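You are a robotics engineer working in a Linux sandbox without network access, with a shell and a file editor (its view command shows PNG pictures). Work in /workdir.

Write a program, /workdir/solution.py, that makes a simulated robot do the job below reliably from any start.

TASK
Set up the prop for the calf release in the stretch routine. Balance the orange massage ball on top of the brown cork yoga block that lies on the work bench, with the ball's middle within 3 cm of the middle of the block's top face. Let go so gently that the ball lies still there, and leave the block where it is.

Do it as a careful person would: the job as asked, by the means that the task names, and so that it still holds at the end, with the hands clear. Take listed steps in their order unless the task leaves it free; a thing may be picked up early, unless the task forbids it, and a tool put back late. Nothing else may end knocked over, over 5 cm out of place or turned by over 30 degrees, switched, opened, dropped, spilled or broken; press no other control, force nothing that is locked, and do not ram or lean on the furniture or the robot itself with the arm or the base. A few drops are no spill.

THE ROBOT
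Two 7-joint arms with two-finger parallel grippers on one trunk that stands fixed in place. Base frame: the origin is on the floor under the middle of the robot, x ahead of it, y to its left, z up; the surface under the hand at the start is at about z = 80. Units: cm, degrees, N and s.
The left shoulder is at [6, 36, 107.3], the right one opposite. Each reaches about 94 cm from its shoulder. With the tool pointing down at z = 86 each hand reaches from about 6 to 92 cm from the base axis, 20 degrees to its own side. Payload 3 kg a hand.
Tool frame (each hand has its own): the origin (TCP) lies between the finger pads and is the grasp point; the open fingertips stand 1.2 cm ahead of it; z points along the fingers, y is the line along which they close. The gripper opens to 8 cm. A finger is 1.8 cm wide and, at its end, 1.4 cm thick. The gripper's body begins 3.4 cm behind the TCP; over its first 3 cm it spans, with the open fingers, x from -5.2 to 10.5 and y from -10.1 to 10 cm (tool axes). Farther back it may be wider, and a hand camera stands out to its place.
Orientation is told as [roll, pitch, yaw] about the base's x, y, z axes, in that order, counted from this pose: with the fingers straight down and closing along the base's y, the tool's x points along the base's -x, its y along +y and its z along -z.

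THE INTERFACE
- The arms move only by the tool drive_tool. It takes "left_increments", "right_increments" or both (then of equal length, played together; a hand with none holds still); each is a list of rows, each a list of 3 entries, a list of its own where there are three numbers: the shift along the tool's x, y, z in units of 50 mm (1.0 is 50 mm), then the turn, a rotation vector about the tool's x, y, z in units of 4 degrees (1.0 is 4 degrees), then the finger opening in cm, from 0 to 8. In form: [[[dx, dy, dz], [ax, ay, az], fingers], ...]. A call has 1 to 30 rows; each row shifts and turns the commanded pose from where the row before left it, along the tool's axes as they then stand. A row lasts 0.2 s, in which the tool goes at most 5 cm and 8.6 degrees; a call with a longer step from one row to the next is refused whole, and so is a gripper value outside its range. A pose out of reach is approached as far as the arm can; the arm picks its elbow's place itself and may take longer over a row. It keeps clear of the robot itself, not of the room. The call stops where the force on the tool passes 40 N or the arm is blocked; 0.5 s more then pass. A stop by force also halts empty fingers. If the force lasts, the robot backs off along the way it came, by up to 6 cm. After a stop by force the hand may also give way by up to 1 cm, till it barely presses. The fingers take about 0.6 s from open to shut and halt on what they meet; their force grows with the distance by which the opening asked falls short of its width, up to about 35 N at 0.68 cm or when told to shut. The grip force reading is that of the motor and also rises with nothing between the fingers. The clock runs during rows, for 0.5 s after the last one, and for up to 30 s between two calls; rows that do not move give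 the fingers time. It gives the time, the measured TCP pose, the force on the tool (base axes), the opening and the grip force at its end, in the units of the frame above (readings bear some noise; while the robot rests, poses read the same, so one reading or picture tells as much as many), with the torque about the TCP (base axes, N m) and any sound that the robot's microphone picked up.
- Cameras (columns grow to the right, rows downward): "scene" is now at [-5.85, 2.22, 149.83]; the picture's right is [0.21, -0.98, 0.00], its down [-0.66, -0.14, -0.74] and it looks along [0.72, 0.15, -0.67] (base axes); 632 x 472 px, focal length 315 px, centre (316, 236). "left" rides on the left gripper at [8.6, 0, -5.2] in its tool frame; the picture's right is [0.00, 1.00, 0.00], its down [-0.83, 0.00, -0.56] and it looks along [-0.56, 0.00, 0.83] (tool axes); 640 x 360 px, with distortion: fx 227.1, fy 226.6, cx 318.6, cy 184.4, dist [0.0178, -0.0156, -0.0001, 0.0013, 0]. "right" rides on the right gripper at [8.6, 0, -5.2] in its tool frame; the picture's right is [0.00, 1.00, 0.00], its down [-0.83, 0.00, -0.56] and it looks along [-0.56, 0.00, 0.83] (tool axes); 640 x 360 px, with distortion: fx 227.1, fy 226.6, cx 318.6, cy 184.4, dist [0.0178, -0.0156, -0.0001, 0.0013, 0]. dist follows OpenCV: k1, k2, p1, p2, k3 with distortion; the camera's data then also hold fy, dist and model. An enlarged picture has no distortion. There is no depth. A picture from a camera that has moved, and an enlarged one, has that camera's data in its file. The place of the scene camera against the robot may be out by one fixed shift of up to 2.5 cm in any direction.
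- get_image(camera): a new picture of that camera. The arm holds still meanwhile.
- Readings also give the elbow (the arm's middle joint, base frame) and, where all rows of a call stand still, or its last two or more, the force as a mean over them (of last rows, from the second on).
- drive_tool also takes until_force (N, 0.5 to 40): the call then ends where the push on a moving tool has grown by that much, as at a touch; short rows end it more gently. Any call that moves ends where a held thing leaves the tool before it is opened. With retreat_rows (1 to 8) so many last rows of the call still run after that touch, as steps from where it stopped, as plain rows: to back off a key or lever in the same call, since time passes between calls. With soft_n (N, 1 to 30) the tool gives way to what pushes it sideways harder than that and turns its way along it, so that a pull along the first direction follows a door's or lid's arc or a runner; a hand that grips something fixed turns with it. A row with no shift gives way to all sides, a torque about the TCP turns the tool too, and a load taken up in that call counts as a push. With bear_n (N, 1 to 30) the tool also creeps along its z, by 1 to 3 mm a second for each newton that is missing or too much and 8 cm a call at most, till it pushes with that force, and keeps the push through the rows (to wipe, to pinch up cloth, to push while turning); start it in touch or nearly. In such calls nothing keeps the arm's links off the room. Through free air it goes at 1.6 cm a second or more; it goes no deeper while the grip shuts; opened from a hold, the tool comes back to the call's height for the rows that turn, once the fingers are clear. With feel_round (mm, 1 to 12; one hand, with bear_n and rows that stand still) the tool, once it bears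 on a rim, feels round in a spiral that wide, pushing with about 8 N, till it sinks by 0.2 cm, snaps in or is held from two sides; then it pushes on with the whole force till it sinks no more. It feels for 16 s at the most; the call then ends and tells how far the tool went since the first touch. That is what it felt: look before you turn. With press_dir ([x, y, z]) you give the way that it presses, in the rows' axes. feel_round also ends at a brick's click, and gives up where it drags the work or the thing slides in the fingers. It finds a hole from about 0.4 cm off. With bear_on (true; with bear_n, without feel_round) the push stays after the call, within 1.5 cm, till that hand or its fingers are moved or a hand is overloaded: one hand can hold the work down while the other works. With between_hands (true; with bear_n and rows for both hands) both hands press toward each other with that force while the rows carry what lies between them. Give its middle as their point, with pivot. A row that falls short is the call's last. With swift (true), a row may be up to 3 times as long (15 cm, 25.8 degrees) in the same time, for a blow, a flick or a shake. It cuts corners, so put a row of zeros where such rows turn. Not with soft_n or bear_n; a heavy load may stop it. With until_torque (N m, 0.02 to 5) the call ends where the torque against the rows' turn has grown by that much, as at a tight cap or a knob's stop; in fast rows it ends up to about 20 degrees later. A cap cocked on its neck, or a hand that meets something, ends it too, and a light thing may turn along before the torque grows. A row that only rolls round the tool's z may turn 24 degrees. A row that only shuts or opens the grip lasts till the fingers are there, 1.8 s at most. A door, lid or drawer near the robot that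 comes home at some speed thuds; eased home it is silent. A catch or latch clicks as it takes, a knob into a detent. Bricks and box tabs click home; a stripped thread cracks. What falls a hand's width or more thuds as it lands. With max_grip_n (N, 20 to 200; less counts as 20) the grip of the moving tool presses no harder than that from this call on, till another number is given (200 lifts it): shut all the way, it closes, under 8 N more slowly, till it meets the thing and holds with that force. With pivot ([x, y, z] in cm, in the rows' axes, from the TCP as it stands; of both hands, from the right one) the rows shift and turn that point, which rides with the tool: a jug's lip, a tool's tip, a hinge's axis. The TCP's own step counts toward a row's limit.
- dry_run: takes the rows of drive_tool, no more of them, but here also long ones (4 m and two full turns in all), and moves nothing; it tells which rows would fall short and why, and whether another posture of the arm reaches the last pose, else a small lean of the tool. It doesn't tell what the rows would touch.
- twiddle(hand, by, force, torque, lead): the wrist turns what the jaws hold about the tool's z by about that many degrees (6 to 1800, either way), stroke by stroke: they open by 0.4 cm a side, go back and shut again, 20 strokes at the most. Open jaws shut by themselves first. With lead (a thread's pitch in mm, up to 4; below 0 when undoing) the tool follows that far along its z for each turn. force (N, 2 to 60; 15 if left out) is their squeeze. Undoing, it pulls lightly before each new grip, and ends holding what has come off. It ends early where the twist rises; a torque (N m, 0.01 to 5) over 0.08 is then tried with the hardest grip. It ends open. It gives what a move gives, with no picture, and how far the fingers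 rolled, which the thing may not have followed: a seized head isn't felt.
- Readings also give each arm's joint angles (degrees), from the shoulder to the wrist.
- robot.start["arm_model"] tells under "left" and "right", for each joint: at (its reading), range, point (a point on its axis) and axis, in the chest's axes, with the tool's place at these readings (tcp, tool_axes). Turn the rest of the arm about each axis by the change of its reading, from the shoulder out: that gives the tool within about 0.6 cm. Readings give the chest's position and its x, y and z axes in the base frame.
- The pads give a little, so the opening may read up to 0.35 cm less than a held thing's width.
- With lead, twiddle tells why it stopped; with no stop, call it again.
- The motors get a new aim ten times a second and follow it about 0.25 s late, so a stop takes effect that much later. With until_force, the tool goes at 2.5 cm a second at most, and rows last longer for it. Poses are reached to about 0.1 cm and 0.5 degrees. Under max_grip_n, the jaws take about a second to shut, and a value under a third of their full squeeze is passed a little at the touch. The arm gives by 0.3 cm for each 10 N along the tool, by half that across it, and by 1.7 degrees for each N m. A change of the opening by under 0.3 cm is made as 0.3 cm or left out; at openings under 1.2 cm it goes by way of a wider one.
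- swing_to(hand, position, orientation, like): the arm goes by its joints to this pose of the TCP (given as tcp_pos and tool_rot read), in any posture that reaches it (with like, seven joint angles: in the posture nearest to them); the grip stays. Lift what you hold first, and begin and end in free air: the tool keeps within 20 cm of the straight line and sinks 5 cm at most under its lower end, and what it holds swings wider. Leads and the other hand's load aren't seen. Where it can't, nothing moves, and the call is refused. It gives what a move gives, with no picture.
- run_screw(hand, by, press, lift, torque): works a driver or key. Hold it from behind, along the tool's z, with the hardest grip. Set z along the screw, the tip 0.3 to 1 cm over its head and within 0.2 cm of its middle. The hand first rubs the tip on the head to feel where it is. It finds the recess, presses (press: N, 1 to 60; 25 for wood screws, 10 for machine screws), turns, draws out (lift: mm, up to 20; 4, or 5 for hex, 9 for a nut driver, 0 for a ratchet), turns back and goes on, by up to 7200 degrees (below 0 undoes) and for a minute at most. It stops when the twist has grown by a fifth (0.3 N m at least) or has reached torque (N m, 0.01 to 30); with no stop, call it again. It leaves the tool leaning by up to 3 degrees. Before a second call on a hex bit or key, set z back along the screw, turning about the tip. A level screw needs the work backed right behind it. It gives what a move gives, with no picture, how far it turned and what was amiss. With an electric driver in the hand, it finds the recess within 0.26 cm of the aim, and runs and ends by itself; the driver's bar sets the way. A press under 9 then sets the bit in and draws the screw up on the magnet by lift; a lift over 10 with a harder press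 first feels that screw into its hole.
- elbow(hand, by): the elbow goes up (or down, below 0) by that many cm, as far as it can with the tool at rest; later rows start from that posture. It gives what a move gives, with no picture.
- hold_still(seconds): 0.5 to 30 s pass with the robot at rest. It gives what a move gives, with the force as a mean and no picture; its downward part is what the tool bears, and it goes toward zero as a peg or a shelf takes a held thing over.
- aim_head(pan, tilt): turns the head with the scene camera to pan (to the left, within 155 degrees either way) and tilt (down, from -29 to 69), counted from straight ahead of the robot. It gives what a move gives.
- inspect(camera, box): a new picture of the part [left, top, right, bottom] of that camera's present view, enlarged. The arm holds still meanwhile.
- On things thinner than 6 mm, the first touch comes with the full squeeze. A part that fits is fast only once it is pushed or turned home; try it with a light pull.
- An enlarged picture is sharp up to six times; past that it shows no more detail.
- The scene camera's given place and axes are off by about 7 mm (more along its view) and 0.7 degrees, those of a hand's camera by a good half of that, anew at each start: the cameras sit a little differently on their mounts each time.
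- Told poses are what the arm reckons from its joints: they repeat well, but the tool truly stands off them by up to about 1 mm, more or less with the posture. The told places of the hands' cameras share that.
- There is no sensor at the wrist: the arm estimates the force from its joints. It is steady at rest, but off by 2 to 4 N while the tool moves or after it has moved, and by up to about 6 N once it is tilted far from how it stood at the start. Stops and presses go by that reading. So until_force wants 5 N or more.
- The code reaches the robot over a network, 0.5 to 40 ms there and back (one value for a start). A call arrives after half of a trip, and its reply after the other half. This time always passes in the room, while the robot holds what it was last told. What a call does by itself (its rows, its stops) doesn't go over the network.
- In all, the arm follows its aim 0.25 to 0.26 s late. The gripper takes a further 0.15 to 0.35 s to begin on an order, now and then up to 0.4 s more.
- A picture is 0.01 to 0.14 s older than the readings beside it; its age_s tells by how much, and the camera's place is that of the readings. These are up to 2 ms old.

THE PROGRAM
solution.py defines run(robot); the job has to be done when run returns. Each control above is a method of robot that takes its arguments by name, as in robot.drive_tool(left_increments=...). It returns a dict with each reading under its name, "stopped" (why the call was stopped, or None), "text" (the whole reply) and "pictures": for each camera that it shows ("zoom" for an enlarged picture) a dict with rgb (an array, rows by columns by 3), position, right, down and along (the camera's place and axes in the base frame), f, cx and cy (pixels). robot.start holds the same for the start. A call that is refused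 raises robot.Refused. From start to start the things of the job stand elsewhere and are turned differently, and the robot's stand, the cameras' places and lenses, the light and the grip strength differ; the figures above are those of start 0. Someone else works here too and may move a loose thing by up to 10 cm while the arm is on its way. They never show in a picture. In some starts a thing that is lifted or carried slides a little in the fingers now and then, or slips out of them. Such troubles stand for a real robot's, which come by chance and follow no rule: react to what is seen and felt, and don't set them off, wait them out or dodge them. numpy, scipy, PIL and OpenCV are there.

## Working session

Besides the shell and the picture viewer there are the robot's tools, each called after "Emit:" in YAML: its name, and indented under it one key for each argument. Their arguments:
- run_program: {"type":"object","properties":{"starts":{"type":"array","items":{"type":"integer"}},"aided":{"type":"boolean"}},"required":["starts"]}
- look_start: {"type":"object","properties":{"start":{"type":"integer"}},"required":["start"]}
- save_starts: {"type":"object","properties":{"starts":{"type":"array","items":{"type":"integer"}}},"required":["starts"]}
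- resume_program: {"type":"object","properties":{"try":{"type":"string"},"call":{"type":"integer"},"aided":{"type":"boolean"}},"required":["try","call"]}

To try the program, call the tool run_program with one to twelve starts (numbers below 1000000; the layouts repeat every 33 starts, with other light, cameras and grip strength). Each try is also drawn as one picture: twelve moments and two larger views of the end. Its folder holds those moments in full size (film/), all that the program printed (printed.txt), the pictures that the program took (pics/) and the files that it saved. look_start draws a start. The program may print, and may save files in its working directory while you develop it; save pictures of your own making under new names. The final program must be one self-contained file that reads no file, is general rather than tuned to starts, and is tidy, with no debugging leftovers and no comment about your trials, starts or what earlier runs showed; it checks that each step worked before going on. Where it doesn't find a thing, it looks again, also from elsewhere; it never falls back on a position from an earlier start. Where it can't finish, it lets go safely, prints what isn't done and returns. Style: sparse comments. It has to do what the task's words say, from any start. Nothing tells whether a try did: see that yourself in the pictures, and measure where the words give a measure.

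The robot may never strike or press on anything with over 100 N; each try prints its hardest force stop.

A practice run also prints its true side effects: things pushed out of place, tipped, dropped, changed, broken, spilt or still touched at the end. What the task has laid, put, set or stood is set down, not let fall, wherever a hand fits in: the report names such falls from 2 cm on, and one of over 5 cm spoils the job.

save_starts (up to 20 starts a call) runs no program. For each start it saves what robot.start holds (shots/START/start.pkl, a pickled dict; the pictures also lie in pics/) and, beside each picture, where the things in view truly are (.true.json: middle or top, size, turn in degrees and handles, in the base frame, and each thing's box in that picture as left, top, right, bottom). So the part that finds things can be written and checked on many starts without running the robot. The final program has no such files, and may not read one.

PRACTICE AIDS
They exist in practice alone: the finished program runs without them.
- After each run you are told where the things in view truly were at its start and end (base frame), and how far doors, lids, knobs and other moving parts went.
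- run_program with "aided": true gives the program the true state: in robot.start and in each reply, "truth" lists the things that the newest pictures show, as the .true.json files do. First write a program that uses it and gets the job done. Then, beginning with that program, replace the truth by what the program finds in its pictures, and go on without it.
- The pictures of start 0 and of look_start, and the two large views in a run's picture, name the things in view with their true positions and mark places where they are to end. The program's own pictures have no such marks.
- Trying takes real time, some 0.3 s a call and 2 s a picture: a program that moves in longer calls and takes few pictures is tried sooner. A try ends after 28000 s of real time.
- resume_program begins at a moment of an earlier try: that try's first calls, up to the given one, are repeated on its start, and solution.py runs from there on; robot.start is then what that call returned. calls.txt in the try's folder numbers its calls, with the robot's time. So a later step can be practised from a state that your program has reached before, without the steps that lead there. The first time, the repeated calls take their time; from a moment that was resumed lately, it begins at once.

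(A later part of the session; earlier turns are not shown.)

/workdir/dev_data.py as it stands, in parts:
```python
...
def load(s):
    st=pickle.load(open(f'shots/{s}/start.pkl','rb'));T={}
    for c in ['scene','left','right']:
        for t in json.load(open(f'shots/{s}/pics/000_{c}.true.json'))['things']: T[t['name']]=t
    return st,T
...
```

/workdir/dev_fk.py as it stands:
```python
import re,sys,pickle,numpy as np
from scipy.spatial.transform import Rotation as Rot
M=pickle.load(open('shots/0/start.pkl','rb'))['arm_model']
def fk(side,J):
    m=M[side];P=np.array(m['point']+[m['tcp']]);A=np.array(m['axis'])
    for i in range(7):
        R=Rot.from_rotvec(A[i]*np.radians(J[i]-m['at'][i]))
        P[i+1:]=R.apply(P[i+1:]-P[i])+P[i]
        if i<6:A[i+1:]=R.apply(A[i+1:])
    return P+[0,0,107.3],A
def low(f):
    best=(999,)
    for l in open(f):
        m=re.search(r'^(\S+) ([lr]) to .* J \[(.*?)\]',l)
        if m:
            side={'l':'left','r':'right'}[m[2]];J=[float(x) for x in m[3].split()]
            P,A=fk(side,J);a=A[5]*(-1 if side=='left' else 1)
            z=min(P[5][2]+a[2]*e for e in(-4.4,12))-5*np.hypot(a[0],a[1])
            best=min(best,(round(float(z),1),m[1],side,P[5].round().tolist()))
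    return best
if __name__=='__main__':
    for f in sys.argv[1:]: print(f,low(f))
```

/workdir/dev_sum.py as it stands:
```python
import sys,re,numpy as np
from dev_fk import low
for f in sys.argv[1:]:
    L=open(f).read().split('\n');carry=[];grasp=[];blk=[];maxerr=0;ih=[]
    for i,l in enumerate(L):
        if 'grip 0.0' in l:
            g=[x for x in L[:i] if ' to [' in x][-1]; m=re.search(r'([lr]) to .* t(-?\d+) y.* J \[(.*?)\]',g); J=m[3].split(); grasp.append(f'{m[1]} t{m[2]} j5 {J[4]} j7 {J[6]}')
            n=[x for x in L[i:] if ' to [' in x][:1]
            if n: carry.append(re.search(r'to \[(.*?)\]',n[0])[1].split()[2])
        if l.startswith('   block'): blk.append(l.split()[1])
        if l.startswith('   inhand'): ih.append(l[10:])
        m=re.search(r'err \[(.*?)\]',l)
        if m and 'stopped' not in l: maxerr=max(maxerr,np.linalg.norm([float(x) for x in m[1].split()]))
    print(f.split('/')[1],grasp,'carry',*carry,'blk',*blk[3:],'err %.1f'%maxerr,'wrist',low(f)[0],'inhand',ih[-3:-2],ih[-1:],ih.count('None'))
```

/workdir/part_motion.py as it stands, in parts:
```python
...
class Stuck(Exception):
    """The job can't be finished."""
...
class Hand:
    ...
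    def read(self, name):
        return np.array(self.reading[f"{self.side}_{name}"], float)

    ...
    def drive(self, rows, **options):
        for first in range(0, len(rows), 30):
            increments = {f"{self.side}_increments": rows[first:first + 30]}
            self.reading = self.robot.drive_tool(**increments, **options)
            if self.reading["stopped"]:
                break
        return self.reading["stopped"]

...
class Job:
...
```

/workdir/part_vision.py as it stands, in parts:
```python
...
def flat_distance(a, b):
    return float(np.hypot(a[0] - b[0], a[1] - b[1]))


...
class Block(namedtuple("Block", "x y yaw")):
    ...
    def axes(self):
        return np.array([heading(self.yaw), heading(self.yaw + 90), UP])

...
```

Emit:
run_program:
  starts: [4,6,7,10,11,18,21,22,28,30,33,27]

```text
start 4: the program ran to its end; ended at 58 s after 33 calls; force stops 0; side effects: none; picture: runs/010_start4/film.png
truly, at the start (base frame, cm): massage ball middle [50.7, -12.2, 83.1], turned 163.0 degrees; yoga block middle [74.4, 9.9, 83.8], turned -73.0 degrees; add key middle [78.1, -40.5, 85.9], slid to -0.0 (shut 0.0, open 0.2); start key middle [78.1, -44.5, 85.9], slid to -0.0 (shut 0.0, open 0.2); hold timer middle [77.5, -44.5, 82.9], turned -90.0 degrees; clear key middle [78.1, -48.5, 85.9], slid to -0.0 (shut 0.0, open 0.2); mat spray trigger middle [96.0, -41.9, 98.0], turned to -0.0 degrees (shut 0.0, open 20.0); sponge middle [87.5, -42.5, 81.6]
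truly, at the end (base frame, cm): massage ball middle [74.7, 9.5, 90.7], turned -171.0 degrees; yoga block middle [74.4, 9.9, 83.8], turned -73.0 degrees
truly, parts that move: add key slides from 0 (shut) to 2 (open) mm: -0 at the start, -0 to -0 on the way, -0 at the end; start key slides from 0 (shut) to 2 (open) mm: -0 at the start, -0 to -0 on the way, -0 at the end; clear key slides from 0 (shut) to 2 (open) mm: -0 at the start, -0 to -0 on the way, -0 at the end; mat spray trigger turns from 0 (shut) to 20 (open) degrees: -0 at the start, -0 to -0 on the way, -0 at the end; middle bench drawer slides from 0 (shut) to 360 (open) mm: 0 at the start, 0 to 0 on the way, 0 at the end
The ball lies still, 0.5 cm from the middle of the block's top.

start 6: the program ran to its end; ended at 59 s after 38 calls; force stops 0; side effects: none; picture: runs/010_start6/film.png
truly, at the start (base frame, cm): massage ball middle [55.8, -17.4, 83.1], turned -40.0 degrees; yoga block middle [77.2, 22.5, 83.8], turned -42.0 degrees; add key middle [78.1, -30.5, 85.9], slid to -0.0 (shut 0.0, open 0.2); start key middle [78.1, -34.5, 85.9], slid to -0.0 (shut 0.0, open 0.2); hold timer middle [77.5, -34.5, 82.9], turned -90.0 degrees; clear key middle [78.1, -38.5, 85.9], slid to -0.0 (shut 0.0, open 0.2)
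truly, at the end (base frame, cm): massage ball middle [77.3, 22.3, 90.7], turned -4.0 degrees; yoga block middle [77.2, 22.5, 83.8], turned -42.0 degrees
truly, parts that move: add key slides from 0 (shut) to 2 (open) mm: -0 at the start, -0 to -0 on the way, -0 at the end; start key slides from 0 (shut) to 2 (open) mm: -0 at the start, -0 to -0 on the way, -0 at the end; clear key slides from 0 (shut) to 2 (open) mm: -0 at the start, -0 to -0 on the way, -0 at the end; middle bench drawer slides from 0 (shut) to 360 (open) mm: 0 at the start, 0 to 0 on the way, 0 at the end; mat spray trigger turns from 0 (shut) to 20 (open) degrees: -0 at the start, -0 to -0 on the way, -0 at the end
The ball lies still, 0.2 cm from the middle of the block's top.

start 7: the program ran to its end; ended at 54 s after 33 calls; force stops 0; side effects: none; picture: runs/010_start7/film.png
truly, at the start (base frame, cm): massage ball middle [81.6, 2.5, 83.1], turned -163.0 degrees; yoga block middle [84.3, 30.0, 83.8], turned 44.0 degrees; add key middle [78.1, -30.5, 85.9], slid to -0.0 (shut 0.0, open 0.2); start key middle [78.1, -34.5, 85.9], slid to -0.0 (shut 0.0, open 0.2); hold timer middle [77.5, -34.5, 82.9], turned -90.0 degrees; clear key middle [78.1, -38.5, 85.9], slid to -0.0 (shut 0.0, open 0.2); mat spray trigger middle [96.0, -31.9, 98.0], turned to -0.0 degrees (shut 0.0, open 20.0); sponge middle [87.5, -32.5, 81.6]
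truly, at the end (base frame, cm): massage ball middle [84.4, 30.4, 90.7], turned -143.0 degrees; yoga block middle [84.3, 30.0, 83.8], turned 44.0 degrees
truly, parts that move: add key slides from 0 (shut) to 2 (open) mm: -0 at the start, -0 to -0 on the way, -0 at the end; start key slides from 0 (shut) to 2 (open) mm: -0 at the start, -0 to -0 on the way, -0 at the end; clear key slides from 0 (shut) to 2 (open) mm: -0 at the start, -0 to -0 on the way, -0 at the end; mat spray trigger turns from 0 (shut) to 20 (open) degrees: -0 at the start, -0 to -0 on the way, -0 at the end; middle bench drawer slides from 0 (shut) to 360 (open) mm: 0 at the start, 0 to 0 on the way, 0 at the end
The ball lies still, 0.4 cm from the middle of the block's top.

start 10: the program ran to its end; ended at 54 s after 32 calls; force stops 0; side effects: none; picture: runs/010_start10/film.png
truly, at the start (base frame, cm): massage ball middle [61.4, 12.4, 83.1], turned -98.0 degrees; yoga block middle [84.2, 24.5, 83.8], turned 55.0 degrees; add key middle [78.1, -35.5, 85.9], slid to -0.0 (shut 0.0, open 0.2); start key middle [78.1, -39.5, 85.9], slid to -0.0 (shut 0.0, open 0.2); hold timer middle [77.5, -39.5, 82.9], turned -90.0 degrees
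truly, at the end (base frame, cm): massage ball middle [84.4, 24.8, 90.7], turned -84.0 degrees; yoga block middle [84.2, 24.5, 83.8], turned 55.0 degrees
truly, parts that move: add key slides from 0 (shut) to 2 (open) mm: -0 at the start, -0 to -0 on the way, -0 at the end; start key slides from 0 (shut) to 2 (open) mm: -0 at the start, -0 to -0 on the way, -0 at the end; middle bench drawer slides from 0 (shut) to 360 (open) mm: 0 at the start, 0 to 0 on the way, 0 at the end
The ball lies still, 0.3 cm from the middle of the block's top.

start 11: the program ran to its end; ended at 55 s after 34 calls; force stops 0; side effects: none; picture: runs/010_start11/film.png
truly, at the start (base frame, cm): massage ball middle [62.6, -15.6, 83.1], turned 60.0 degrees; yoga block middle [89.4, 9.8, 83.8], turned -37.0 degrees; add key middle [78.1, -35.5, 85.9], slid to -0.0 (shut 0.0, open 0.2); start key middle [78.1, -39.5, 85.9], slid to -0.0 (shut 0.0, open 0.2); clear key middle [78.1, -43.5, 85.9], slid to -0.0 (shut 0.0, open 0.2); hold timer middle [77.5, -39.5, 82.9], turned -90.0 degrees; strap ring middle [74.7, -49.5, 80.2], turned 0.0 degrees; mat spray trigger middle [96.0, -36.9, 98.0], turned to -0.0 degrees (shut 0.0, open 20.0)
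truly, at the end (base frame, cm): massage ball middle [89.5, 9.8, 90.7], turned 82.0 degrees; yoga block middle [89.4, 9.8, 83.8], turned -37.0 degrees
truly, parts that move: add key slides from 0 (shut) to 2 (open) mm: -0 at the start, -0 to -0 on the way, -0 at the end; start key slides from 0 (shut) to 2 (open) mm: -0 at the start, -0 to -0 on the way, -0 at the end; clear key slides from 0 (shut) to 2 (open) mm: -0 at the start, -0 to -0 on the way, -0 at the end; mat spray trigger turns from 0 (shut) to 20 (open) degrees: -0 at the start, -0 to -0 on the way, -0 at the end; middle bench drawer slides from 0 (shut) to 360 (open) mm: 0 at the start, 0 to 0 on the way, 0 at the end
The ball lies still, 0.1 cm from the middle of the block's top.

start 18: the program ran to its end; ended at 57 s after 35 calls; force stops 0; side effects: none; picture: runs/010_start18/film.png
truly, at the start (base frame, cm): massage ball middle [69.3, -6.2, 83.1], turned 79.0 degrees; yoga block middle [85.4, 39.4, 83.8], turned 49.0 degrees
truly, at the end (base frame, cm): massage ball middle [85.5, 39.7, 90.7], turned 116.0 degrees; yoga block middle [85.4, 39.4, 83.8], turned 49.0 degrees
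truly, parts that move: middle bench drawer slides from 0 (shut) to 360 (open) mm: 0 at the start, 0 to 0 on the way, 0 at the end; add key slides from 0 (shut) to 2 (open) mm: -0 at the start, -0 to -0 on the way, -0 at the end; start key slides from 0 (shut) to 2 (open) mm: -0 at the start, -0 to -0 on the way, -0 at the end; mat spray trigger turns from 0 (shut) to 20 (open) degrees: -0 at the start, -0 to -0 on the way, -0 at the end; clear key slides from 0 (shut) to 2 (open) mm: -0 at the start, -0 to -0 on the way, -0 at the end
The ball lies still, 0.3 cm from the middle of the block's top.

start 21: the program ran to its end; ended at 57 s after 35 calls; force stops 0; side effects: none; picture: runs/010_start21/film.png
truly, at the start (base frame, cm): massage ball middle [51.1, -14.3, 83.1], turned -85.0 degrees; yoga block middle [69.1, 13.4, 83.8], turned 176.0 degrees; add key middle [73.1, -30.5, 85.9], slid to -0.0 (shut 0.0, open 0.2); start key middle [73.1, -34.5, 85.9], slid to -0.0 (shut 0.0, open 0.2); clear key middle [73.1, -38.5, 85.9], slid to -0.0 (shut 0.0, open 0.2); mat spray trigger middle [91.0, -31.9, 98.0], turned to -0.0 degrees (shut 0.0, open 20.0); hold timer middle [72.5, -34.5, 82.9], turned -90.0 degrees; sponge middle [82.5, -32.5, 81.6]; strap ring middle [69.7, -44.5, 80.2], turned 0.0 degrees; mat spray middle [94.0, -31.5, 91.2], turned 8.0 degrees; middle bench drawer middle [65.0, 5.0, 66.8], slid to 0.0 (shut 0.0, open 36.0)
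truly, at the end (base frame, cm): massage ball middle [69.3, 13.8, 90.7], turned -66.0 degrees; yoga block middle [69.1, 13.4, 83.8], turned 176.0 degrees
truly, parts that move: add key slides from 0 (shut) to 2 (open) mm: -0 at the start, -0 to -0 on the way, -0 at the end; start key slides from 0 (shut) to 2 (open) mm: -0 at the start, -0 to -0 on the way, -0 at the end; clear key slides from 0 (shut) to 2 (open) mm: -0 at the start, -0 to -0 on the way, -0 at the end; mat spray trigger turns from 0 (shut) to 20 (open) degrees: -0 at the start, -0 to -0 on the way, -0 at the end; middle bench drawer slides from 0 (shut) to 360 (open) mm: 0 at the start, 0 to 0 on the way, 0 at the end
The ball lies still, 0.4 cm from the middle of the block's top.

start 22: the program ran to its end; ended at 55 s after 35 calls; force stops 0; side effects: none; picture: runs/010_start22/film.png
truly, at the start (base frame, cm): massage ball middle [55.8, -3.8, 83.1], turned -96.0 degrees; yoga block middle [75.4, 24.7, 83.8], turned 160.0 degrees; add key middle [78.1, -35.5, 85.9], slid to -0.0 (shut 0.0, open 0.2); start key middle [78.1, -39.5, 85.9], slid to -0.0 (shut 0.0, open 0.2); hold timer middle [77.5, -39.5, 82.9], turned -90.0 degrees
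truly, at the end (base frame, cm): massage ball middle [75.4, 25.4, 90.7], turned -76.0 degrees; yoga block middle [75.4, 24.7, 83.8], turned 160.0 degrees
truly, parts that move: add key slides from 0 (shut) to 2 (open) mm: -0 at the start, -0 to -0 on the way, -0 at the end; start key slides from 0 (shut) to 2 (open) mm: -0 at the start, -0 to -0 on the way, -0 at the end; middle bench drawer slides from 0 (shut) to 360 (open) mm: 0 at the start, 0 to 0 on the way, 0 at the end
The ball lies still, 0.7 cm from the middle of the block's top.

start 28: the program ran to its end; ended at 55 s after 33 calls; force stops 0; side effects: none; picture: runs/010_start28/film.png
truly, at the start (base frame, cm): massage ball middle [69.9, 6.2, 83.1], turned -143.0 degrees; yoga block middle [93.7, 25.6, 83.8], turned -172.0 degrees; add key middle [78.1, -35.5, 85.9], slid to -0.0 (shut 0.0, open 0.2); start key middle [78.1, -39.5, 85.9], slid to -0.0 (shut 0.0, open 0.2); hold timer middle [77.5, -39.5, 82.9], turned -90.0 degrees; middle bench drawer middle [70.0, 0.0, 66.8], slid to 0.0 (shut 0.0, open 36.0); clear key middle [78.1, -43.5, 85.9], slid to -0.0 (shut 0.0, open 0.2)
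truly, at the end (base frame, cm): massage ball middle [93.8, 25.1, 90.7], turned -120.0 degrees; yoga block middle [93.7, 25.6, 83.8], turned -172.0 degrees
truly, parts that move: add key slides from 0 (shut) to 2 (open) mm: -0 at the start, -0 to -0 on the way, -0 at the end; start key slides from 0 (shut) to 2 (open) mm: -0 at the start, -0 to -0 on the way, -0 at the end; middle bench drawer slides from 0 (shut) to 360 (open) mm: 0 at the start, 0 to 0 on the way, 0 at the end; clear key slides from 0 (shut) to 2 (open) mm: -0 at the start, -0 to -0 on the way, -0 at the end
The ball lies still, 0.5 cm from the middle of the block's top.

start 30: the program ran to its end; ended at 58 s after 36 calls; force stops 0; side effects: none; picture: runs/010_start30/film.png
truly, at the start (base frame, cm): massage ball middle [55.2, -11.6, 83.1], turned 7.0 degrees; yoga block middle [87.9, 36.5, 83.8], turned 29.0 degrees; add key middle [78.1, -30.5, 85.9], slid to -0.0 (shut 0.0, open 0.2); start key middle [78.1, -34.5, 85.9], slid to -0.0 (shut 0.0, open 0.2); clear key middle [78.1, -38.5, 85.9], slid to -0.0 (shut 0.0, open 0.2); hold timer middle [77.5, -34.5, 82.9], turned -90.0 degrees; mat spray trigger middle [96.0, -31.9, 98.0], turned to -0.0 degrees (shut 0.0, open 20.0); sponge middle [87.5, -32.5, 81.6]; strap ring middle [74.7, -44.5, 80.2], turned 0.0 degrees; mat spray middle [99.0, -31.5, 91.2], turned 8.0 degrees
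truly, at the end (base frame, cm): massage ball middle [87.6, 36.8, 90.7], turned 52.0 degrees; yoga block middle [87.9, 36.5, 83.8], turned 29.0 degrees
truly, parts that move: add key slides from 0 (shut) to 2 (open) mm: -0 at the start, -0 to -0 on the way, -0 at the end; start key slides from 0 (shut) to 2 (open) mm: -0 at the start, -0 to -0 on the way, -0 at the end; clear key slides from 0 (shut) to 2 (open) mm: -0 at the start, -0 to -0 on the way, -0 at the end; mat spray trigger turns from 0 (shut) to 20 (open) degrees: -0 at the start, -0 to -0 on the way, -0 at the end; middle bench drawer slides from 0 (shut) to 360 (open) mm: 0 at the start, 0 to 0 on the way, 0 at the end
The ball lies still, 0.4 cm from the middle of the block's top.

start 33: the program ran to its end; ended at 57 s after 35 calls; force stops 0; side effects: none; picture: runs/010_start33/film.png
truly, at the start (base frame, cm): massage ball middle [65.5, -16.5, 83.1], turned 137.0 degrees; yoga block middle [84.5, 32.7, 83.8], turned -138.0 degrees; add key middle [78.1, -30.5, 85.9], slid to -0.0 (shut 0.0, open 0.2); start key middle [78.1, -34.5, 85.9], slid to -0.0 (shut 0.0, open 0.2); clear key middle [78.1, -38.5, 85.9], slid to -0.0 (shut 0.0, open 0.2); hold timer middle [77.5, -34.5, 82.9], turned -90.0 degrees; mat spray trigger middle [96.0, -31.9, 98.0], turned to -0.0 degrees (shut 0.0, open 20.0); strap ring middle [74.7, -44.5, 80.2], turned 0.0 degrees; sponge middle [87.5, -32.5, 81.6]; mat spray middle [99.0, -31.5, 91.2], turned 8.0 degrees
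truly, at the end (base frame, cm): massage ball middle [84.0, 32.5, 90.7], turned 175.0 degrees; yoga block middle [84.5, 32.7, 83.8], turned -138.0 degrees
truly, parts that move: add key slides from 0 (shut) to 2 (open) mm: -0 at the start, -0 to -0 on the way, -0 at the end; start key slides from 0 (shut) to 2 (open) mm: -0 at the start, -0 to -0 on the way, -0 at the end; clear key slides from 0 (shut) to 2 (open) mm: -0 at the start, -0 to -0 on the way, -0 at the end; mat spray trigger turns from 0 (shut) to 20 (open) degrees: -0 at the start, -0 to -0 on the way, -0 at the end; middle bench drawer slides from 0 (shut) to 360 (open) mm: 0 at the start, 0 to 0 on the way, 0 at the end
The ball lies still, 0.5 cm from the middle of the block's top.

start 27: the program ran to its end; ended at 102 s after 61 calls; force stops 0; side effects: none; picture: runs/010_start27/film.png
truly, at the start (base frame, cm): massage ball middle [66.2, -42.9, 83.1], turned -118.0 degrees; yoga block middle [82.1, 15.2, 83.8], turned -167.0 degrees
truly, at the end (base frame, cm): massage ball middle [82.2, 15.5, 90.7], turned -66.0 degrees; yoga block middle [82.1, 15.2, 83.8], turned -167.0 degrees
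truly, parts that move: clear key slides from 0 (shut) to 2 (open) mm: -0 at the start, -0 to -0 on the way, -0 at the end; start key slides from 0 (shut) to 2 (open) mm: -0 at the start, -0 to -0 on the way, -0 at the end; add key slides from 0 (shut) to 2 (open) mm: -0 at the start, -0 to -0 on the way, -0 at the end; mat spray trigger turns from 0 (shut) to 20 (open) degrees: -0 at the start, -0 to -0 on the way, -0 at the end; right bench drawer slides from 0 (shut) to 360 (open) mm: 0 at the start, 0 to 0 on the way, 0 at the end; middle bench drawer slides from 0 (shut) to 360 (open) mm: 0 at the start, 0 to 0 on the way, 0 at the end
The ball lies still, 0.3 cm from the middle of the block's top.
```

```bash
cd /workdir && python3 dev_sum.py runs/010*/trace.txt 2>&1 | tail -60; for d in runs/009* runs/010*; do echo == $d; grep ' ball ' $d/trace.txt | grep -v None | awk -F'from' '{print $1}' | tr '\n' ' '; echo; done
```

```text
010_start10 ['l t20 j5 14 j7 -191'] carry 95.75 blk 0.56 0.10 0.71 0.59 0.89 err 0.1 wrist 95.1 inhand ['[ 0.92 -0.26 -1.1 ]'] ['[ 0.86 -0.25 -0.81]'] 0
010_start11 ['l t20 j5 -29 j7 -163'] carry 95.75 blk 0.52 0.04 0.36 0.68 0.48 0.89 err 0.2 wrist 94.0 inhand ['[-0.52 -0.27  1.01]'] ['[-0.4  -0.25  1.01]'] 0
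010_start18 ['l t20 j5 -19 j7 -168'] carry 95.75 blk 0.41 0.00 0.36 0.70 0.71 0.91 err 0.1 wrist 94.2 inhand ['[-0.05 -0.23  0.18]'] ['[-0.25 -0.23  0.3 ]'] 0
010_start21 ['l t15 j5 -23 j7 -152'] carry 95.75 blk 0.79 0.17 0.49 0.71 0.72 0.93 err 0.2 wrist 94.9 inhand ['[-0.28 -0.41  0.28]'] ['[-0.17 -0.45  0.22]'] 0
010_start22 ['l t20 j5 -14 j7 -158'] carry 95.75 blk 0.70 0.05 0.37 0.66 0.71 0.91 err 0.1 wrist 93.6 inhand ['[-0.39 -0.73  0.18]'] ['[-0.32 -0.72  0.21]'] 0
010_start27 ['r t20 j5 11 j7 -189', 'l t20 j5 -20 j7 -170'] carry 85.77 95.75 blk 0.06 0.00 0.80 0.00 0.59 0.09 0.50 0.70 0.66 0.93 err 0.2 wrist 94.4 inhand ['[-0.16 -0.29 -0.26]'] ['[-0.02 -0.32 -0.27]'] 0
010_start28 ['l t20 j5 -10 j7 -173'] carry 95.75 blk 0.68 0.09 0.70 0.38 0.93 err 0.2 wrist 91.7 inhand ['[-0.78  0.54  0.74]'] ['[-0.63  0.52  0.7 ]'] 0
010_start30 ['l t20 j5 -12 j7 -172'] carry 95.75 blk 0.21 0.00 0.34 0.67 0.71 0.92 err 0.2 wrist 94.4 inhand ['[-0.67 -0.3   0.34]'] ['[-0.91 -0.3   0.35]'] 0
010_start33 ['l t20 j5 -29 j7 -164'] carry 95.75 blk 0.43 0.00 0.50 0.73 0.74 0.92 err 0.3 wrist 93.4 inhand ['[-0.93  0.28  0.85]'] ['[-1.35  0.27  0.85]'] 0
010_start4 ['r t20 j5 -56 j7 -111'] carry 109.75 blk 0.20 0.00 0.73 0.73 0.94 err 0.3 wrist 93.2 inhand ['[-0.94  0.52  1.14]'] ['[-1.05  0.53  1.2 ]'] 0
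010_start6 ['l t20 j5 -27 j7 -162'] carry 95.75 blk 0.52 0.01 0.52 0.69 0.69 0.68 0.92 err 0.1 wrist 93.6 inhand ['[0.07 0.26 0.28]'] ['[-0.37  0.31  0.38]'] 0
010_start7 ['l t20 j5 -21 j7 -170'] carry 95.75 blk 0.78 0.19 0.71 0.72 0.92 err 0.1 wrist 94.0 inhand ['[-0.43 -0.3   0.67]'] ['[-0.27 -0.28  0.61]'] 0
== runs/009_start12
   ball 1.00 [83.31  3.71 83.15]     ball 0.88 [85.1   2.35 83.15]     ball 1.00 [84.89  1.89 83.15]     ball 1.00 [83.31  3.71 83.15]     ball 1.00 [86.15  1.58 83.15]     ball 1.00 [85.99  1.62 83.15]     ball 1.00 [76.91 35.85 90.75]     ball 1.00 [76.89 35.84 90.75]  
== runs/009_start13
   ball 1.00 [ 48.27 -28.04  83.15]     ball 1.00 [ 47.69 -27.13  83.15]     ball 1.00 [ 48.27 -28.04  83.15]     ball 1.00 [ 48.49 -27.25  83.15]     ball 1.00 [ 48.5  -27.04  83.15]     ball 1.00 [70.53  3.73 90.75]     ball 1.00 [70.53  3.72 90.75]  
== runs/009_start20
   ball 1.00 [79.2  14.   83.15]     ball 0.62 [76.54 11.76 83.15]     ball 1.00 [76.08 12.55 83.15]     ball 1.00 [79.2  14.   83.15]     ball 1.00 [76.11 12.72 83.15]     ball 1.00 [75.98 12.85 83.15]     ball 1.00 [72.85 30.59 90.75]     ball 1.00 [72.87 30.57 90.75]  
== runs/009_start41
   ball 1.00 [ 63.9  -17.83  83.15]     ball 1.00 [ 66.27 -14.65  83.15]     ball 1.00 [ 65.94 -16.1   83.15]     ball 1.00 [ 63.9  -17.83  83.15]     ball 1.00 [ 66.91 -16.28  83.15]     ball 1.00 [ 66.87 -16.27  83.15]     ball 1.00 [86.3   6.6  90.75]     ball 1.00 [86.36  6.61 90.75]  
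== runs/009_start49
   ball 1.00 [ 66.32 -27.12  83.15]     ball 1.00 [ 66.91 -25.52  83.15]     ball 1.00 [ 66.17 -25.3   83.15]     ball 1.00 [ 66.32 -27.12  83.15]     ball 1.00 [ 66.88 -26.31  83.15]     ball 1.00 [ 66.76 -26.3   83.15]     ball 1.00 [78.68 16.42 90.75]     ball 1.00 [78.71 16.45 90.75]  
== runs/009_start52
   ball 1.00 [ 57.34 -26.93  83.15]     ball 1.00 [ 59.42 -27.1   83.15]     ball 1.00 [ 57.34 -26.93  83.15]     ball 1.00 [ 59.64 -27.73  83.15]     ball 1.00 [ 59.53 -27.55  83.15]     ball 1.00 [79.31 24.02 90.75]     ball 1.00 [79.33 23.99 90.75]  
== runs/009_start56
   ball 1.00 [93.87 -9.16 83.15]     ball 1.00 [94.43 -9.77 83.15]     ball 1.00 [93.87 -9.16 83.15]     ball 1.00 [ 94.42 -10.13  83.15]     ball 1.00 [94.41 -9.97 83.15]     ball 1.00 [ 66.56 -14.67  83.15]     ball 1.00 [ 66.49 -14.75  83.15]     ball 1.00 [85.13  8.34 90.75]     ball 1.00 [85.16  8.31 90.75]  
== runs/009_start57
   ball 1.00 [ 62.28 -19.45  83.15]     ball 0.67 [ 62.82 -21.08  83.15]     ball 1.00 [ 63.16 -21.6   83.15]     ball 1.00 [ 62.28 -19.45  83.15]     ball 1.00 [ 63.14 -22.15  83.15]     ball 1.00 [ 63.11 -22.08  83.15]     ball 1.00 [69.04 14.61 83.15]     ball 1.00 [68.97 14.64 83.15]     ball 1.00 [81.72 34.25 90.75]     ball 1.00 [81.72 34.23 90.75]  
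== runs/010_start10
   ball 1.00 [62.75 11.89 83.15]     ball 1.00 [61.65 11.37 83.15]     ball 1.00 [61.72 11.85 83.15]     ball 1.00 [62.75 11.89 83.15]     ball 1.00 [61.8  12.71 83.15]     ball 1.00 [61.67 12.67 83.15]     ball 1.00 [84.67 25.15 90.75]     ball 1.00 [84.67 25.14 90.75]  
== runs/010_start11
   ball 1.00 [ 64.35 -17.51  83.15]     ball 1.00 [ 61.97 -14.92  83.15]     ball 1.00 [ 62.85 -15.49  83.15]     ball 1.00 [ 64.35 -17.51  83.15]     ball 1.00 [ 63.3  -15.72  83.15]     ball 1.00 [ 63.14 -15.7   83.15]     ball 1.00 [90.07 10.02 90.75]     ball 1.00 [90.1  10.03 90.75]  
== runs/010_start18
   ball 1.00 [69.02 -6.45 83.15]     ball 1.00 [69.03 -6.23 83.15]     ball 1.00 [69.42 -6.33 83.15]     ball 1.00 [69.02 -6.45 83.15]     ball 1.00 [69.67 -6.   83.15]     ball 1.00 [69.57 -6.02 83.15]     ball 1.00 [85.64 40.05 90.75]     ball 1.00 [85.62 40.02 90.75]  
== runs/010_start21
   ball 1.00 [ 49.66 -16.27  83.15]     ball 0.62 [ 51.68 -14.81  83.15]     ball 0.50 [ 50.79 -14.48  83.15]     ball 1.00 [ 49.66 -16.27  83.15]     ball 1.00 [ 51.16 -13.56  83.15]     ball 1.00 [ 51.01 -13.58  83.15]     ball 1.00 [69.03 14.43 90.75]     ball 1.00 [69.04 14.42 90.75]  
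== runs/010_start22
   ball 1.00 [57.17 -1.15 83.15]     ball 1.00 [54.73 -4.41 83.15]     ball 1.00 [55.51 -4.07 83.15]     ball 1.00 [57.17 -1.15 83.15]     ball 1.00 [56.93 -3.76 83.15]     ball 1.00 [56.82 -3.56 83.15]     ball 1.00 [76.26 26.03 90.75]     ball 1.00 [76.26 26.03 90.75]  
== runs/010_start27
   ball 1.00 [ 64.22 -44.22  83.15]     ball 1.00 [ 65.51 -42.55  83.15]     ball 1.00 [ 64.22 -44.22  83.15]     ball 1.00 [ 66.51 -43.25  83.15]     ball 1.00 [ 66.55 -43.19  83.15]     ball 1.00 [ 62.71 -20.97  83.15]     ball 1.00 [ 62.68 -20.99  83.15]     ball 1.00 [82.29 15.63 90.75]     ball 1.00 [82.3  15.63 90.75]  
== runs/010_start28
   ball 1.00 [68.2   6.49 83.15]     ball 1.00 [70.38  6.71 83.15]     ball 1.00 [69.66  5.98 83.15]     ball 1.00 [68.2   6.49 83.15]     ball 1.00 [69.61  5.73 83.15]     ball 1.00 [69.62  5.72 83.15]     ball 1.00 [93.57 24.57 90.75]     ball 1.00 [93.6  24.58 90.75]  
== runs/010_start30
   ball 1.00 [ 56.91 -11.29  83.15]     ball 0.79 [ 54.91 -12.28  83.15]     ball 0.58 [ 55.08 -11.61  83.15]     ball 1.00 [ 56.91 -11.29  83.15]     ball 1.00 [ 55.77 -11.62  83.15]     ball 1.00 [ 55.72 -11.57  83.15]     ball 1.00 [87.95 37.13 90.75]     ball 1.00 [87.95 37.14 90.75]  
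== runs/010_start33
   ball 1.00 [ 63.52 -17.04  83.15]     ball 0.67 [ 65.74 -15.29  83.15]     ball 1.00 [ 65.49 -16.71  83.15]     ball 1.00 [ 63.52 -17.04  83.15]     ball 1.00 [ 65.28 -16.52  83.15]     ball 1.00 [ 65.26 -16.56  83.15]     ball 1.00 [83.85 32.26 90.75]     ball 1.00 [83.88 32.28 90.75]  
== runs/010_start4
   ball 1.00 [50.4  -9.29 83.15]     ball 0.62 [ 50.05 -13.04  83.15]     ball 0.42 [ 51.07 -12.25  83.15]     ball 1.00 [50.4  -9.29 83.15]     ball 1.00 [ 50.88 -12.42  83.15]     ball 1.00 [ 50.92 -12.63  83.15]     ball 1.00 [74.94  9.23 90.75]     ball 1.00 [74.91  9.22 90.75]  
== runs/010_start6
   ball 1.00 [ 56.83 -16.9   83.15]     ball 0.75 [ 55.88 -17.91  83.15]     ball 1.00 [ 55.76 -17.24  83.15]     ball 1.00 [ 56.83 -16.9   83.15]     ball 1.00 [ 55.79 -17.51  83.15]     ball 1.00 [ 55.65 -17.41  83.15]     ball 1.00 [77.21 22.3  90.75]     ball 1.00 [77.21 22.33 90.75]  
== runs/010_start7
   ball 1.00 [82.31  0.63 83.15]     ball 1.00 [81.46  2.5  83.15]     ball 1.00 [82.31  0.63 83.15]     ball 1.00 [81.98  2.83 83.15]     ball 1.00 [81.88  2.82 83.15]     ball 1.00 [84.58 30.79 90.75]     ball 1.00 [84.56 30.81 90.75]  
```

View /workdir/runs/010_start27/film.png

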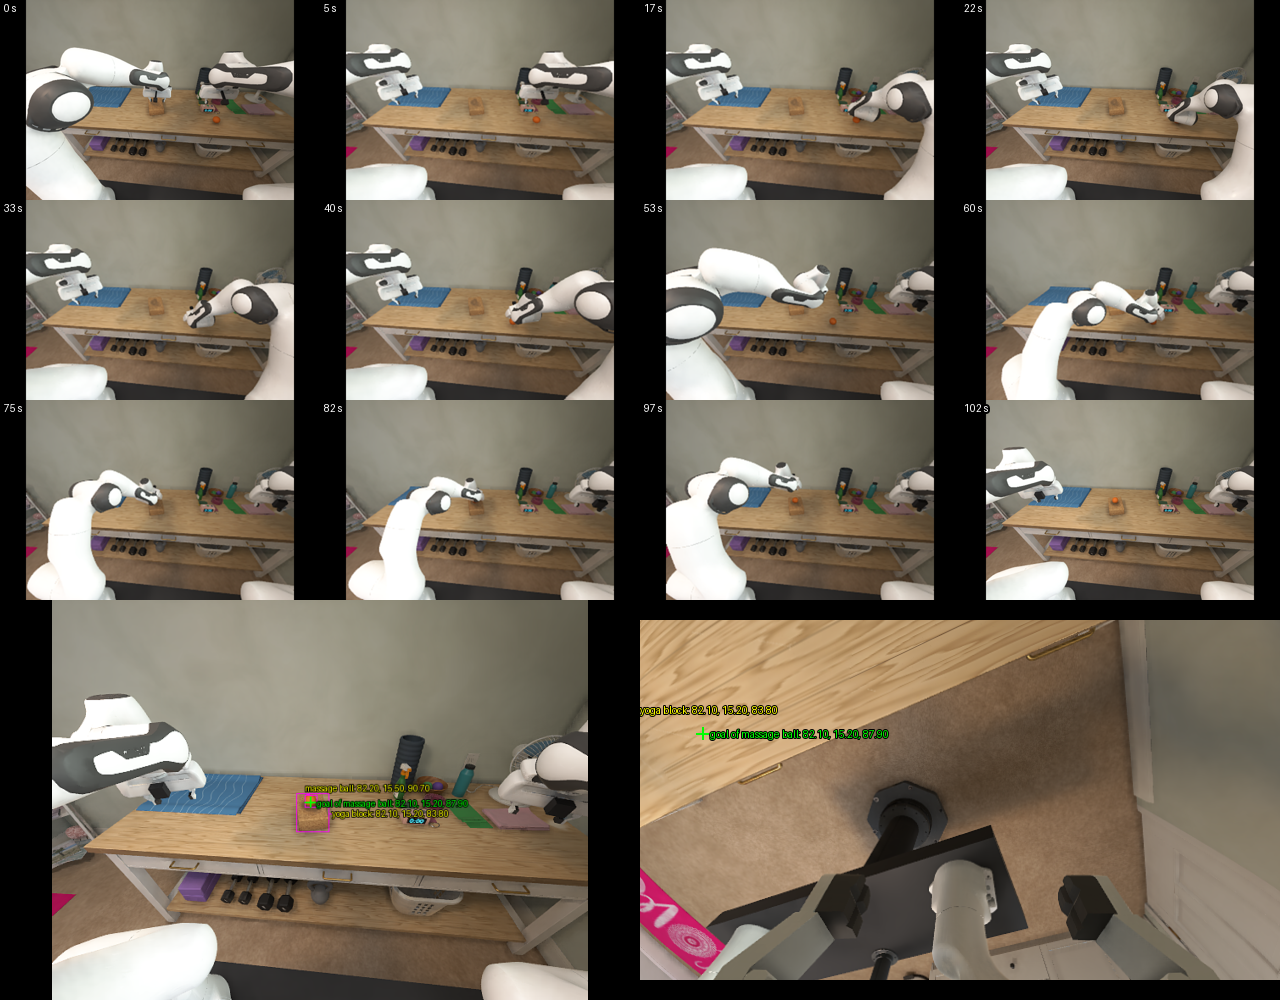

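```bash
cd /workdir && cat dev_data.py && python3 - <<'E'
from dev_data import *
for s in range(33):
    d=load(s)
    st=d[0] if isinstance(d,tuple) else d
    print(s, st['left_tcp_pos'], st['right_tcp_pos'])
E
head -5 runs/010_start33/calls.txt; cat runs/010_start33/trace.txt | cut -c1-200
```

```text
import pickle,json,os,numpy as np
def load(s):
    st=pickle.load(open(f'shots/{s}/start.pkl','rb'));T={}
    for c in ['scene','left','right']:
        for t in json.load(open(f'shots/{s}/pics/000_{c}.true.json'))['things']: T[t['name']]=t
    return st,T
ALL=sorted(int(d) for d in os.listdir('shots'))
0 [48.86, 23.41, 113.51] [58.98, -22.53, 105.34]
1 [58.23, 18.21, 115.13] [52.95, -26.93, 112.14]
2 [52.8, 24.13, 115.07] [52.25, -24.3, 109.93]
3 [58.07, 10.31, 113.17] [45.76, -24.77, 107.22]
4 [59.25, 24.31, 113.71] [63.47, -26.22, 114.88]
5 [57.0, 25.49, 110.54] [61.67, -18.28, 107.25]
6 [48.45, 24.06, 105.4] [49.57, -16.11, 105.88]
7 [43.64, 32.49, 108.43] [58.39, -11.87, 107.67]
8 [54.24, 20.76, 106.67] [51.97, -22.84, 112.36]
9 [65.5, 19.7, 112.21] [55.08, -22.32, 115.05]
10 [46.45, 36.9, 112.79] [62.94, -10.48, 113.31]
11 [52.7, 15.24, 109.56] [54.37, -31.45, 113.31]
12 [51.73, 31.54, 114.98] [51.28, -5.1, 112.8]
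13 [63.25, 11.35, 113.7] [52.11, -39.2, 109.24]
14 [36.39, 37.46, 106.64] [40.66, -5.39, 108.23]
15 [47.83, 20.47, 105.69] [52.93, -21.79, 114.48]
16 [58.33, 16.02, 110.27] [52.9, -24.23, 113.58]
17 [52.52, 35.28, 113.05] [57.47, -14.64, 106.77]
18 [41.78, 31.74, 106.62] [52.43, -8.59, 114.84]
19 [52.96, 21.14, 115.09] [51.77, -28.06, 110.01]
20 [45.58, 42.4, 107.21] [67.38, -4.24, 109.22]
21 [56.57, 19.04, 106.09] [62.82, -27.7, 113.91]
22 [50.3, 31.6, 111.73] [51.88, -11.79, 106.91]
23 [50.86, 16.15, 105.11] [47.83, -26.71, 113.71]
24 [57.24, 31.9, 107.36] [56.71, -17.4, 110.73]
25 [50.34, 12.96, 113.3] [54.23, -39.9, 108.66]
26 [49.86, 18.55, 105.12] [49.02, -21.06, 111.42]
27 [57.77, 10.1, 108.03] [49.12, -26.38, 114.66]
28 [48.27, 32.32, 114.31] [54.78, -11.52, 107.23]
29 [49.93, 24.11, 112.59] [51.1, -17.57, 110.87]
30 [45.18, 30.5, 105.88] [66.25, -18.04, 112.53]
31 [46.84, 30.73, 105.54] [48.65, -18.0, 105.26]
32 [58.56, 35.15, 109.1] [64.86, -18.83, 109.36]
1 1.7 s drive_tool
2 4.4 s drive_tool
3 11.0 s drive_tool
4 12.3 s drive_tool
5 12.3 s get_image
   block 0.79 [82.93 31.93 41.92]
   block 0.87 [ 84.81  33.22 221.32]
   block 0.57 [84.64 31.77 42.78]
   ball 1.00 [ 63.52 -17.04  83.15] from [ -5.63  -0.38 149.82]
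   ball 0.67 [ 65.74 -15.29  83.15] from [ 43.11  35.9  113.51]
   ball 1.00 [ 65.49 -16.71  83.15] from [ 54.99 -24.01 116.29]
   ball 1.00 [ 63.52 -17.04  83.15] from [ -5.63  -0.38 149.82]
1.7 r to [ 63.59 -24.07 114.  ] t0 y0 err [ 0.01  0.01 -0.02] 0.0 0.0 sl 14.7 w 7.99 F [ 0.6  0.  -1.1] J [  7   5   5 102   0  73  12]  
4.4 r to [ 42.02 -50.   118.  ] t10 y-33 err [-0.11 -0.01  0.  ] -0.2 0.1 sl 25.0 w 7.99 F [ 1.4  1.5 -0.4] J [ -9 -26 -11 127  -2  88  15]  
12.3 l to [ 61.   -12.73 108.  ] t30 y-222 err [ 0.02 -0.03 -0.04] 0.2 -0.0 sl 14.4 w 7.99 F [-0.3 -0.8  0.7] J [  14   22   30  101  -21   30 -167]  
   block 0.43 [84.25 31.76 41.69]
   ball 1.00 [ 65.28 -16.52  83.15] from [ 64.7  -15.99 116.85]
14.0 l to [ 62.93 -14.43 108.  ] t20 y-222 err [0.07 0.01 0.08] -0.3 0.1 sl 8.6 w 7.99 F [0.5 0.3 0.4] J [  18   31   30   83  -20   50 -170]  
16.1 l to [ 62.93 -14.43  91.8 ] t20 y-222 err [ 0.02 -0.05 -0.14] 0.1 -0.1 sl 11.0 w 7.99 F [ 0.  -0.6  0.3] J [  20   42   25   91  -28   32 -164]  
   block 0.00 [ 84.81  33.22 221.32]
   ball 1.00 [ 65.26 -16.56  83.15] from [ 67.75 -18.68  99.58]
17.7 l to [ 63.81 -15.27  88.51] t20 y-222 err [-0.05  0.02  0.04] 0.0 -0.1 sl 9.8 w 7.99 F [ 0.  -0.4  1.1] J [  22   47   24   87  -29   32 -163]  
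20.6 l to [ 65.21 -16.52  83.34] t20 y-222 err [-0.04  0.09  0.1 ] 0.0 -0.1 sl 7.5 w 7.99 F [ 0.8 -0.4  0.1] J [  26   55   20   80  -29   30 -164]  
   inhand [-0.22  0.04  0.76]
22.4 grip 0.0 w 5.7 35.5 [ 65.17 -16.45  83.34] 
   inhand [-0.16  0.22  0.68]
24.8 l to [ 65.17 -16.45  95.75] t20 y-222 err [0.01 0.01 0.11] -0.1 0.0 sl 7.8 w 5.67 F [-0.2 -0.7 -0.6] J [  22   44   26   81  -26   40 -166]  
28.1 l to [73.62 10.46 95.75] t25 y-200 err [ 0.04 -0.07 -0.15] -0.1 0.0 sl 16.2 w 5.67 F [ 0.9 -1.4 -1. ] J [   2   30   20  105  -22   22 -165]  
   inhand [-1.01  0.24  0.83]
   block 0.50 [ 84.19  31.66 221.69]
31.2 l to [80.81 33.36 95.75] t30 y-182 err [-0.01  0.04 -0.05] 0.1 -0.2 sl 14.8 w 5.67 F [ 0.7  1.  -0.4] J [ -12   32   14  102  -18   17 -168]  
   inhand [-0.93  0.28  0.85]
   block 0.73 [84.41 32.5  42.2 ]
33.3 l to [84.93 32.48 92.86] t20 y-183 err [0.05 0.03 0.02] -0.1 0.3 sl 8.0 w 5.67 F [ 0.  -0.6 -1.4] J [  -9   44   15   82  -17   36 -171]  
   inhand [-0.9   0.3   0.82]
   block 0.74 [84.57 32.47 41.43]
34.3 l to [84.9  32.48 92.32] t20 y-183 err [-0.04 -0.03 -0.  ] -0.1 0.3 sl 8.1 w 5.67 F [ 0.3  0.  -1.2] J [  -9   44   15   82  -17   35 -170]  
37.9 l to [84.9  32.48 90.12] t20 y-183 err [0.03 0.03 1.23] -0.1 -0.2 sl 8.1 w 5.67 F [-0.2 -0.3  0.5] J [  -9   46   15   82  -17   34 -171] stopped in row 15 (left hand): the force on the tool chan
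   inhand [-1.35  0.27  0.85]
38.8 l to [84.93 32.51 91.45] t20 y-183 err [ 0.    0.01 -0.07] 0.0 0.0 sl 8.0 w 5.67 F [-0.5 -0.2 -0.8] J [  -9   45   15   82  -17   34 -171]  
40.4 grip 6.2 w 6.21 1.7 [84.95 32.47 91.49] 
41.5 grip 6.7 w 6.72 0.0 [84.93 32.47 91.44] 
42.6 grip 8.0 w 7.99 0.0 [84.93 32.47 91.44] 
45.7 l to [82.2  32.59 98.96] t20 y-183 err [-0.03 -0.03 -0.04] -0.1 -0.2 sl 10.3 w 7.99 F [ 0.9 -0.3  0. ] J [ -12   34   18   89  -15   38 -172]  
47.2 l to [ 82.17  32.56 108.  ] t20 y-183 err [-0.05  0.01  0.13] 0.0 0.0 sl 8.4 w 7.99 F [-0.1 -0.3 -1. ] J [ -13   30   20   84  -13   49 -173]  
48.6 l to [ 78.02  32.83 108.  ] t30 y-183 err [-0.04  0.   -0.09] 0.1 0.1 sl 15.8 w 7.99 F [ 0.7  0.1 -0.6] J [ -17   18   20  105  -13   28 -172]  
   block 0.92 [84.32 32.45 41.95]
   ball 1.00 [83.85 32.26 90.75] from [ 82.91  32.61 116.77]
   ball 1.00 [83.88 32.28 90.75] from [ 82.95  32.59 116.76]
53.5 l to [ 77.98  32.83 114.  ] t30 y-182 err [0.05 0.03 0.02] -0.1 0.3 sl 14.0 w 7.99 F [ 0.4 -0.8 -0.8] J [ -18   15   22  100   -9   36 -174]  
56.6 l to [ 42.02  50.   118.  ] t10 y-159 err [ 0.04  0.22 -0.12] 0.5 -0.4 sl 32.1 w 7.99 F [ 1.1 -0.5 -0.4] J [ -28  -38    5  141    4   67 -184]  
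```

```bash
cd /workdir && cat > dev_mkfault.py <<'E'
import sys, json
from dev_data import *
plan = json.loads(sys.argv[1])
table = []
for s, f in plan.items():
    st, T = load(int(s) % 33)
    table.append((T['massage ball']['centre'][:2], f))
code = '''

_FAULTS = %r
_plain_run = run
def run(robot):
    ball = [t['centre'] for t in robot.start['truth'] if t['name'] == 'massage ball'][0]
    fault = min(_FAULTS, key=lambda e: flat_distance(e[0], ball))[1]
    print('FAULT', fault)
    def once(cls, name, before=None, after=None, nth=1, when=lambda *a, **k: True):
        inner = getattr(cls, name); n = [0]
        def outer(self, *a, **k):
            hit = when(self, *a, **k)
            n[0] += bool(hit)
            now = hit and n[0] == nth
            if now and before:
                a = before(self, *a, **k) or a
            r = inner(self, *a, **k)
            if now and after: after(self, *a, **k)
            return r
        setattr(cls, name, outer)
    def drop(h, *a, **k):
        h.drive([[[0,0,0],[0,0,0],7.0]] * 2); h.drive([[[0,0,0],[0,0,0],0.0]] * 2)
    if fault == 'ball10':
        once(Job, 'survey', after=lambda j: setattr(j, 'ball', j.ball + [7, -7, 0]))
    if fault == 'ball_late':
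        once(Job, 'pick', before=lambda j, h: setattr(j, 'ball', j.ball + [-5, 8, 0]))
    if fault == 'block10':
        once(Job, 'balance', before=lambda j, h: setattr(j, 'block', Block(j.block.x - 6, j.block.y + 8, j.block.yaw + 25)))
    if fault == 'block10b':
        once(Job, 'balance', before=lambda j, h: setattr(j, 'block', Block(j.block.x + 7, j.block.y - 7, j.block.yaw - 25)))
    if fault == 'block_far':
        once(Job, 'balance', before=lambda j, h: setattr(j, 'block', Block(60, -25, j.block.yaw - 25)))
    if fault == 'lost':
        def lose(j): j.ball = j.block = None; j.block_lost = True
        once(Job, 'survey', after=lose)
    if fault == 'lost_head':
        def lose(j): j.ball = j.block = None; j.block_lost = True
        once(Job, 'survey', after=lose)
        inner = Job.adopt
        Job.adopt = lambda j, views: False if len(views) == 1 and views[0].position[2] > 140 else inner(j, views)
    if fault == 'slip_lift':
        once(Hand, 'steer', after=drop, when=lambda h, *a, **k: h.holding, nth=1)
    if fault == 'slip_mid':
        once(Hand, 'steer', after=drop, when=lambda h, *a, **k: h.holding, nth=2)
    if fault == 'slip_over':
        once(Job, 'set_down', before=lambda j, h, *a: drop(h))
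    if fault == 'offcentre':
        once(Job, 'set_down', before=lambda j, h, pose, place: (h, pose, place + 5 * j.block.axes[0]))
    if fault == 'stuck':
        def stuck(j, *a): raise Stuck('of a test')
        once(Job, 'set_down', before=stuck)
    _plain_run(robot)
''' % table
open('solution.py','w').write(open('part_vision.py').read() + open('part_motion.py').read() + open('dev_trace.py').read() + code)
E
python3 dev_mkfault.py '{"0":"ball10","6":"ball_late","7":"block10","11":"block10b","18":"lost","21":"lost_head","22":"slip_lift","30":"slip_mid","10":"slip_over","28":"offcentre","4":"stuck","8":"block_far"}' && python3 -c "import solution"
```

```text
(no output)
```

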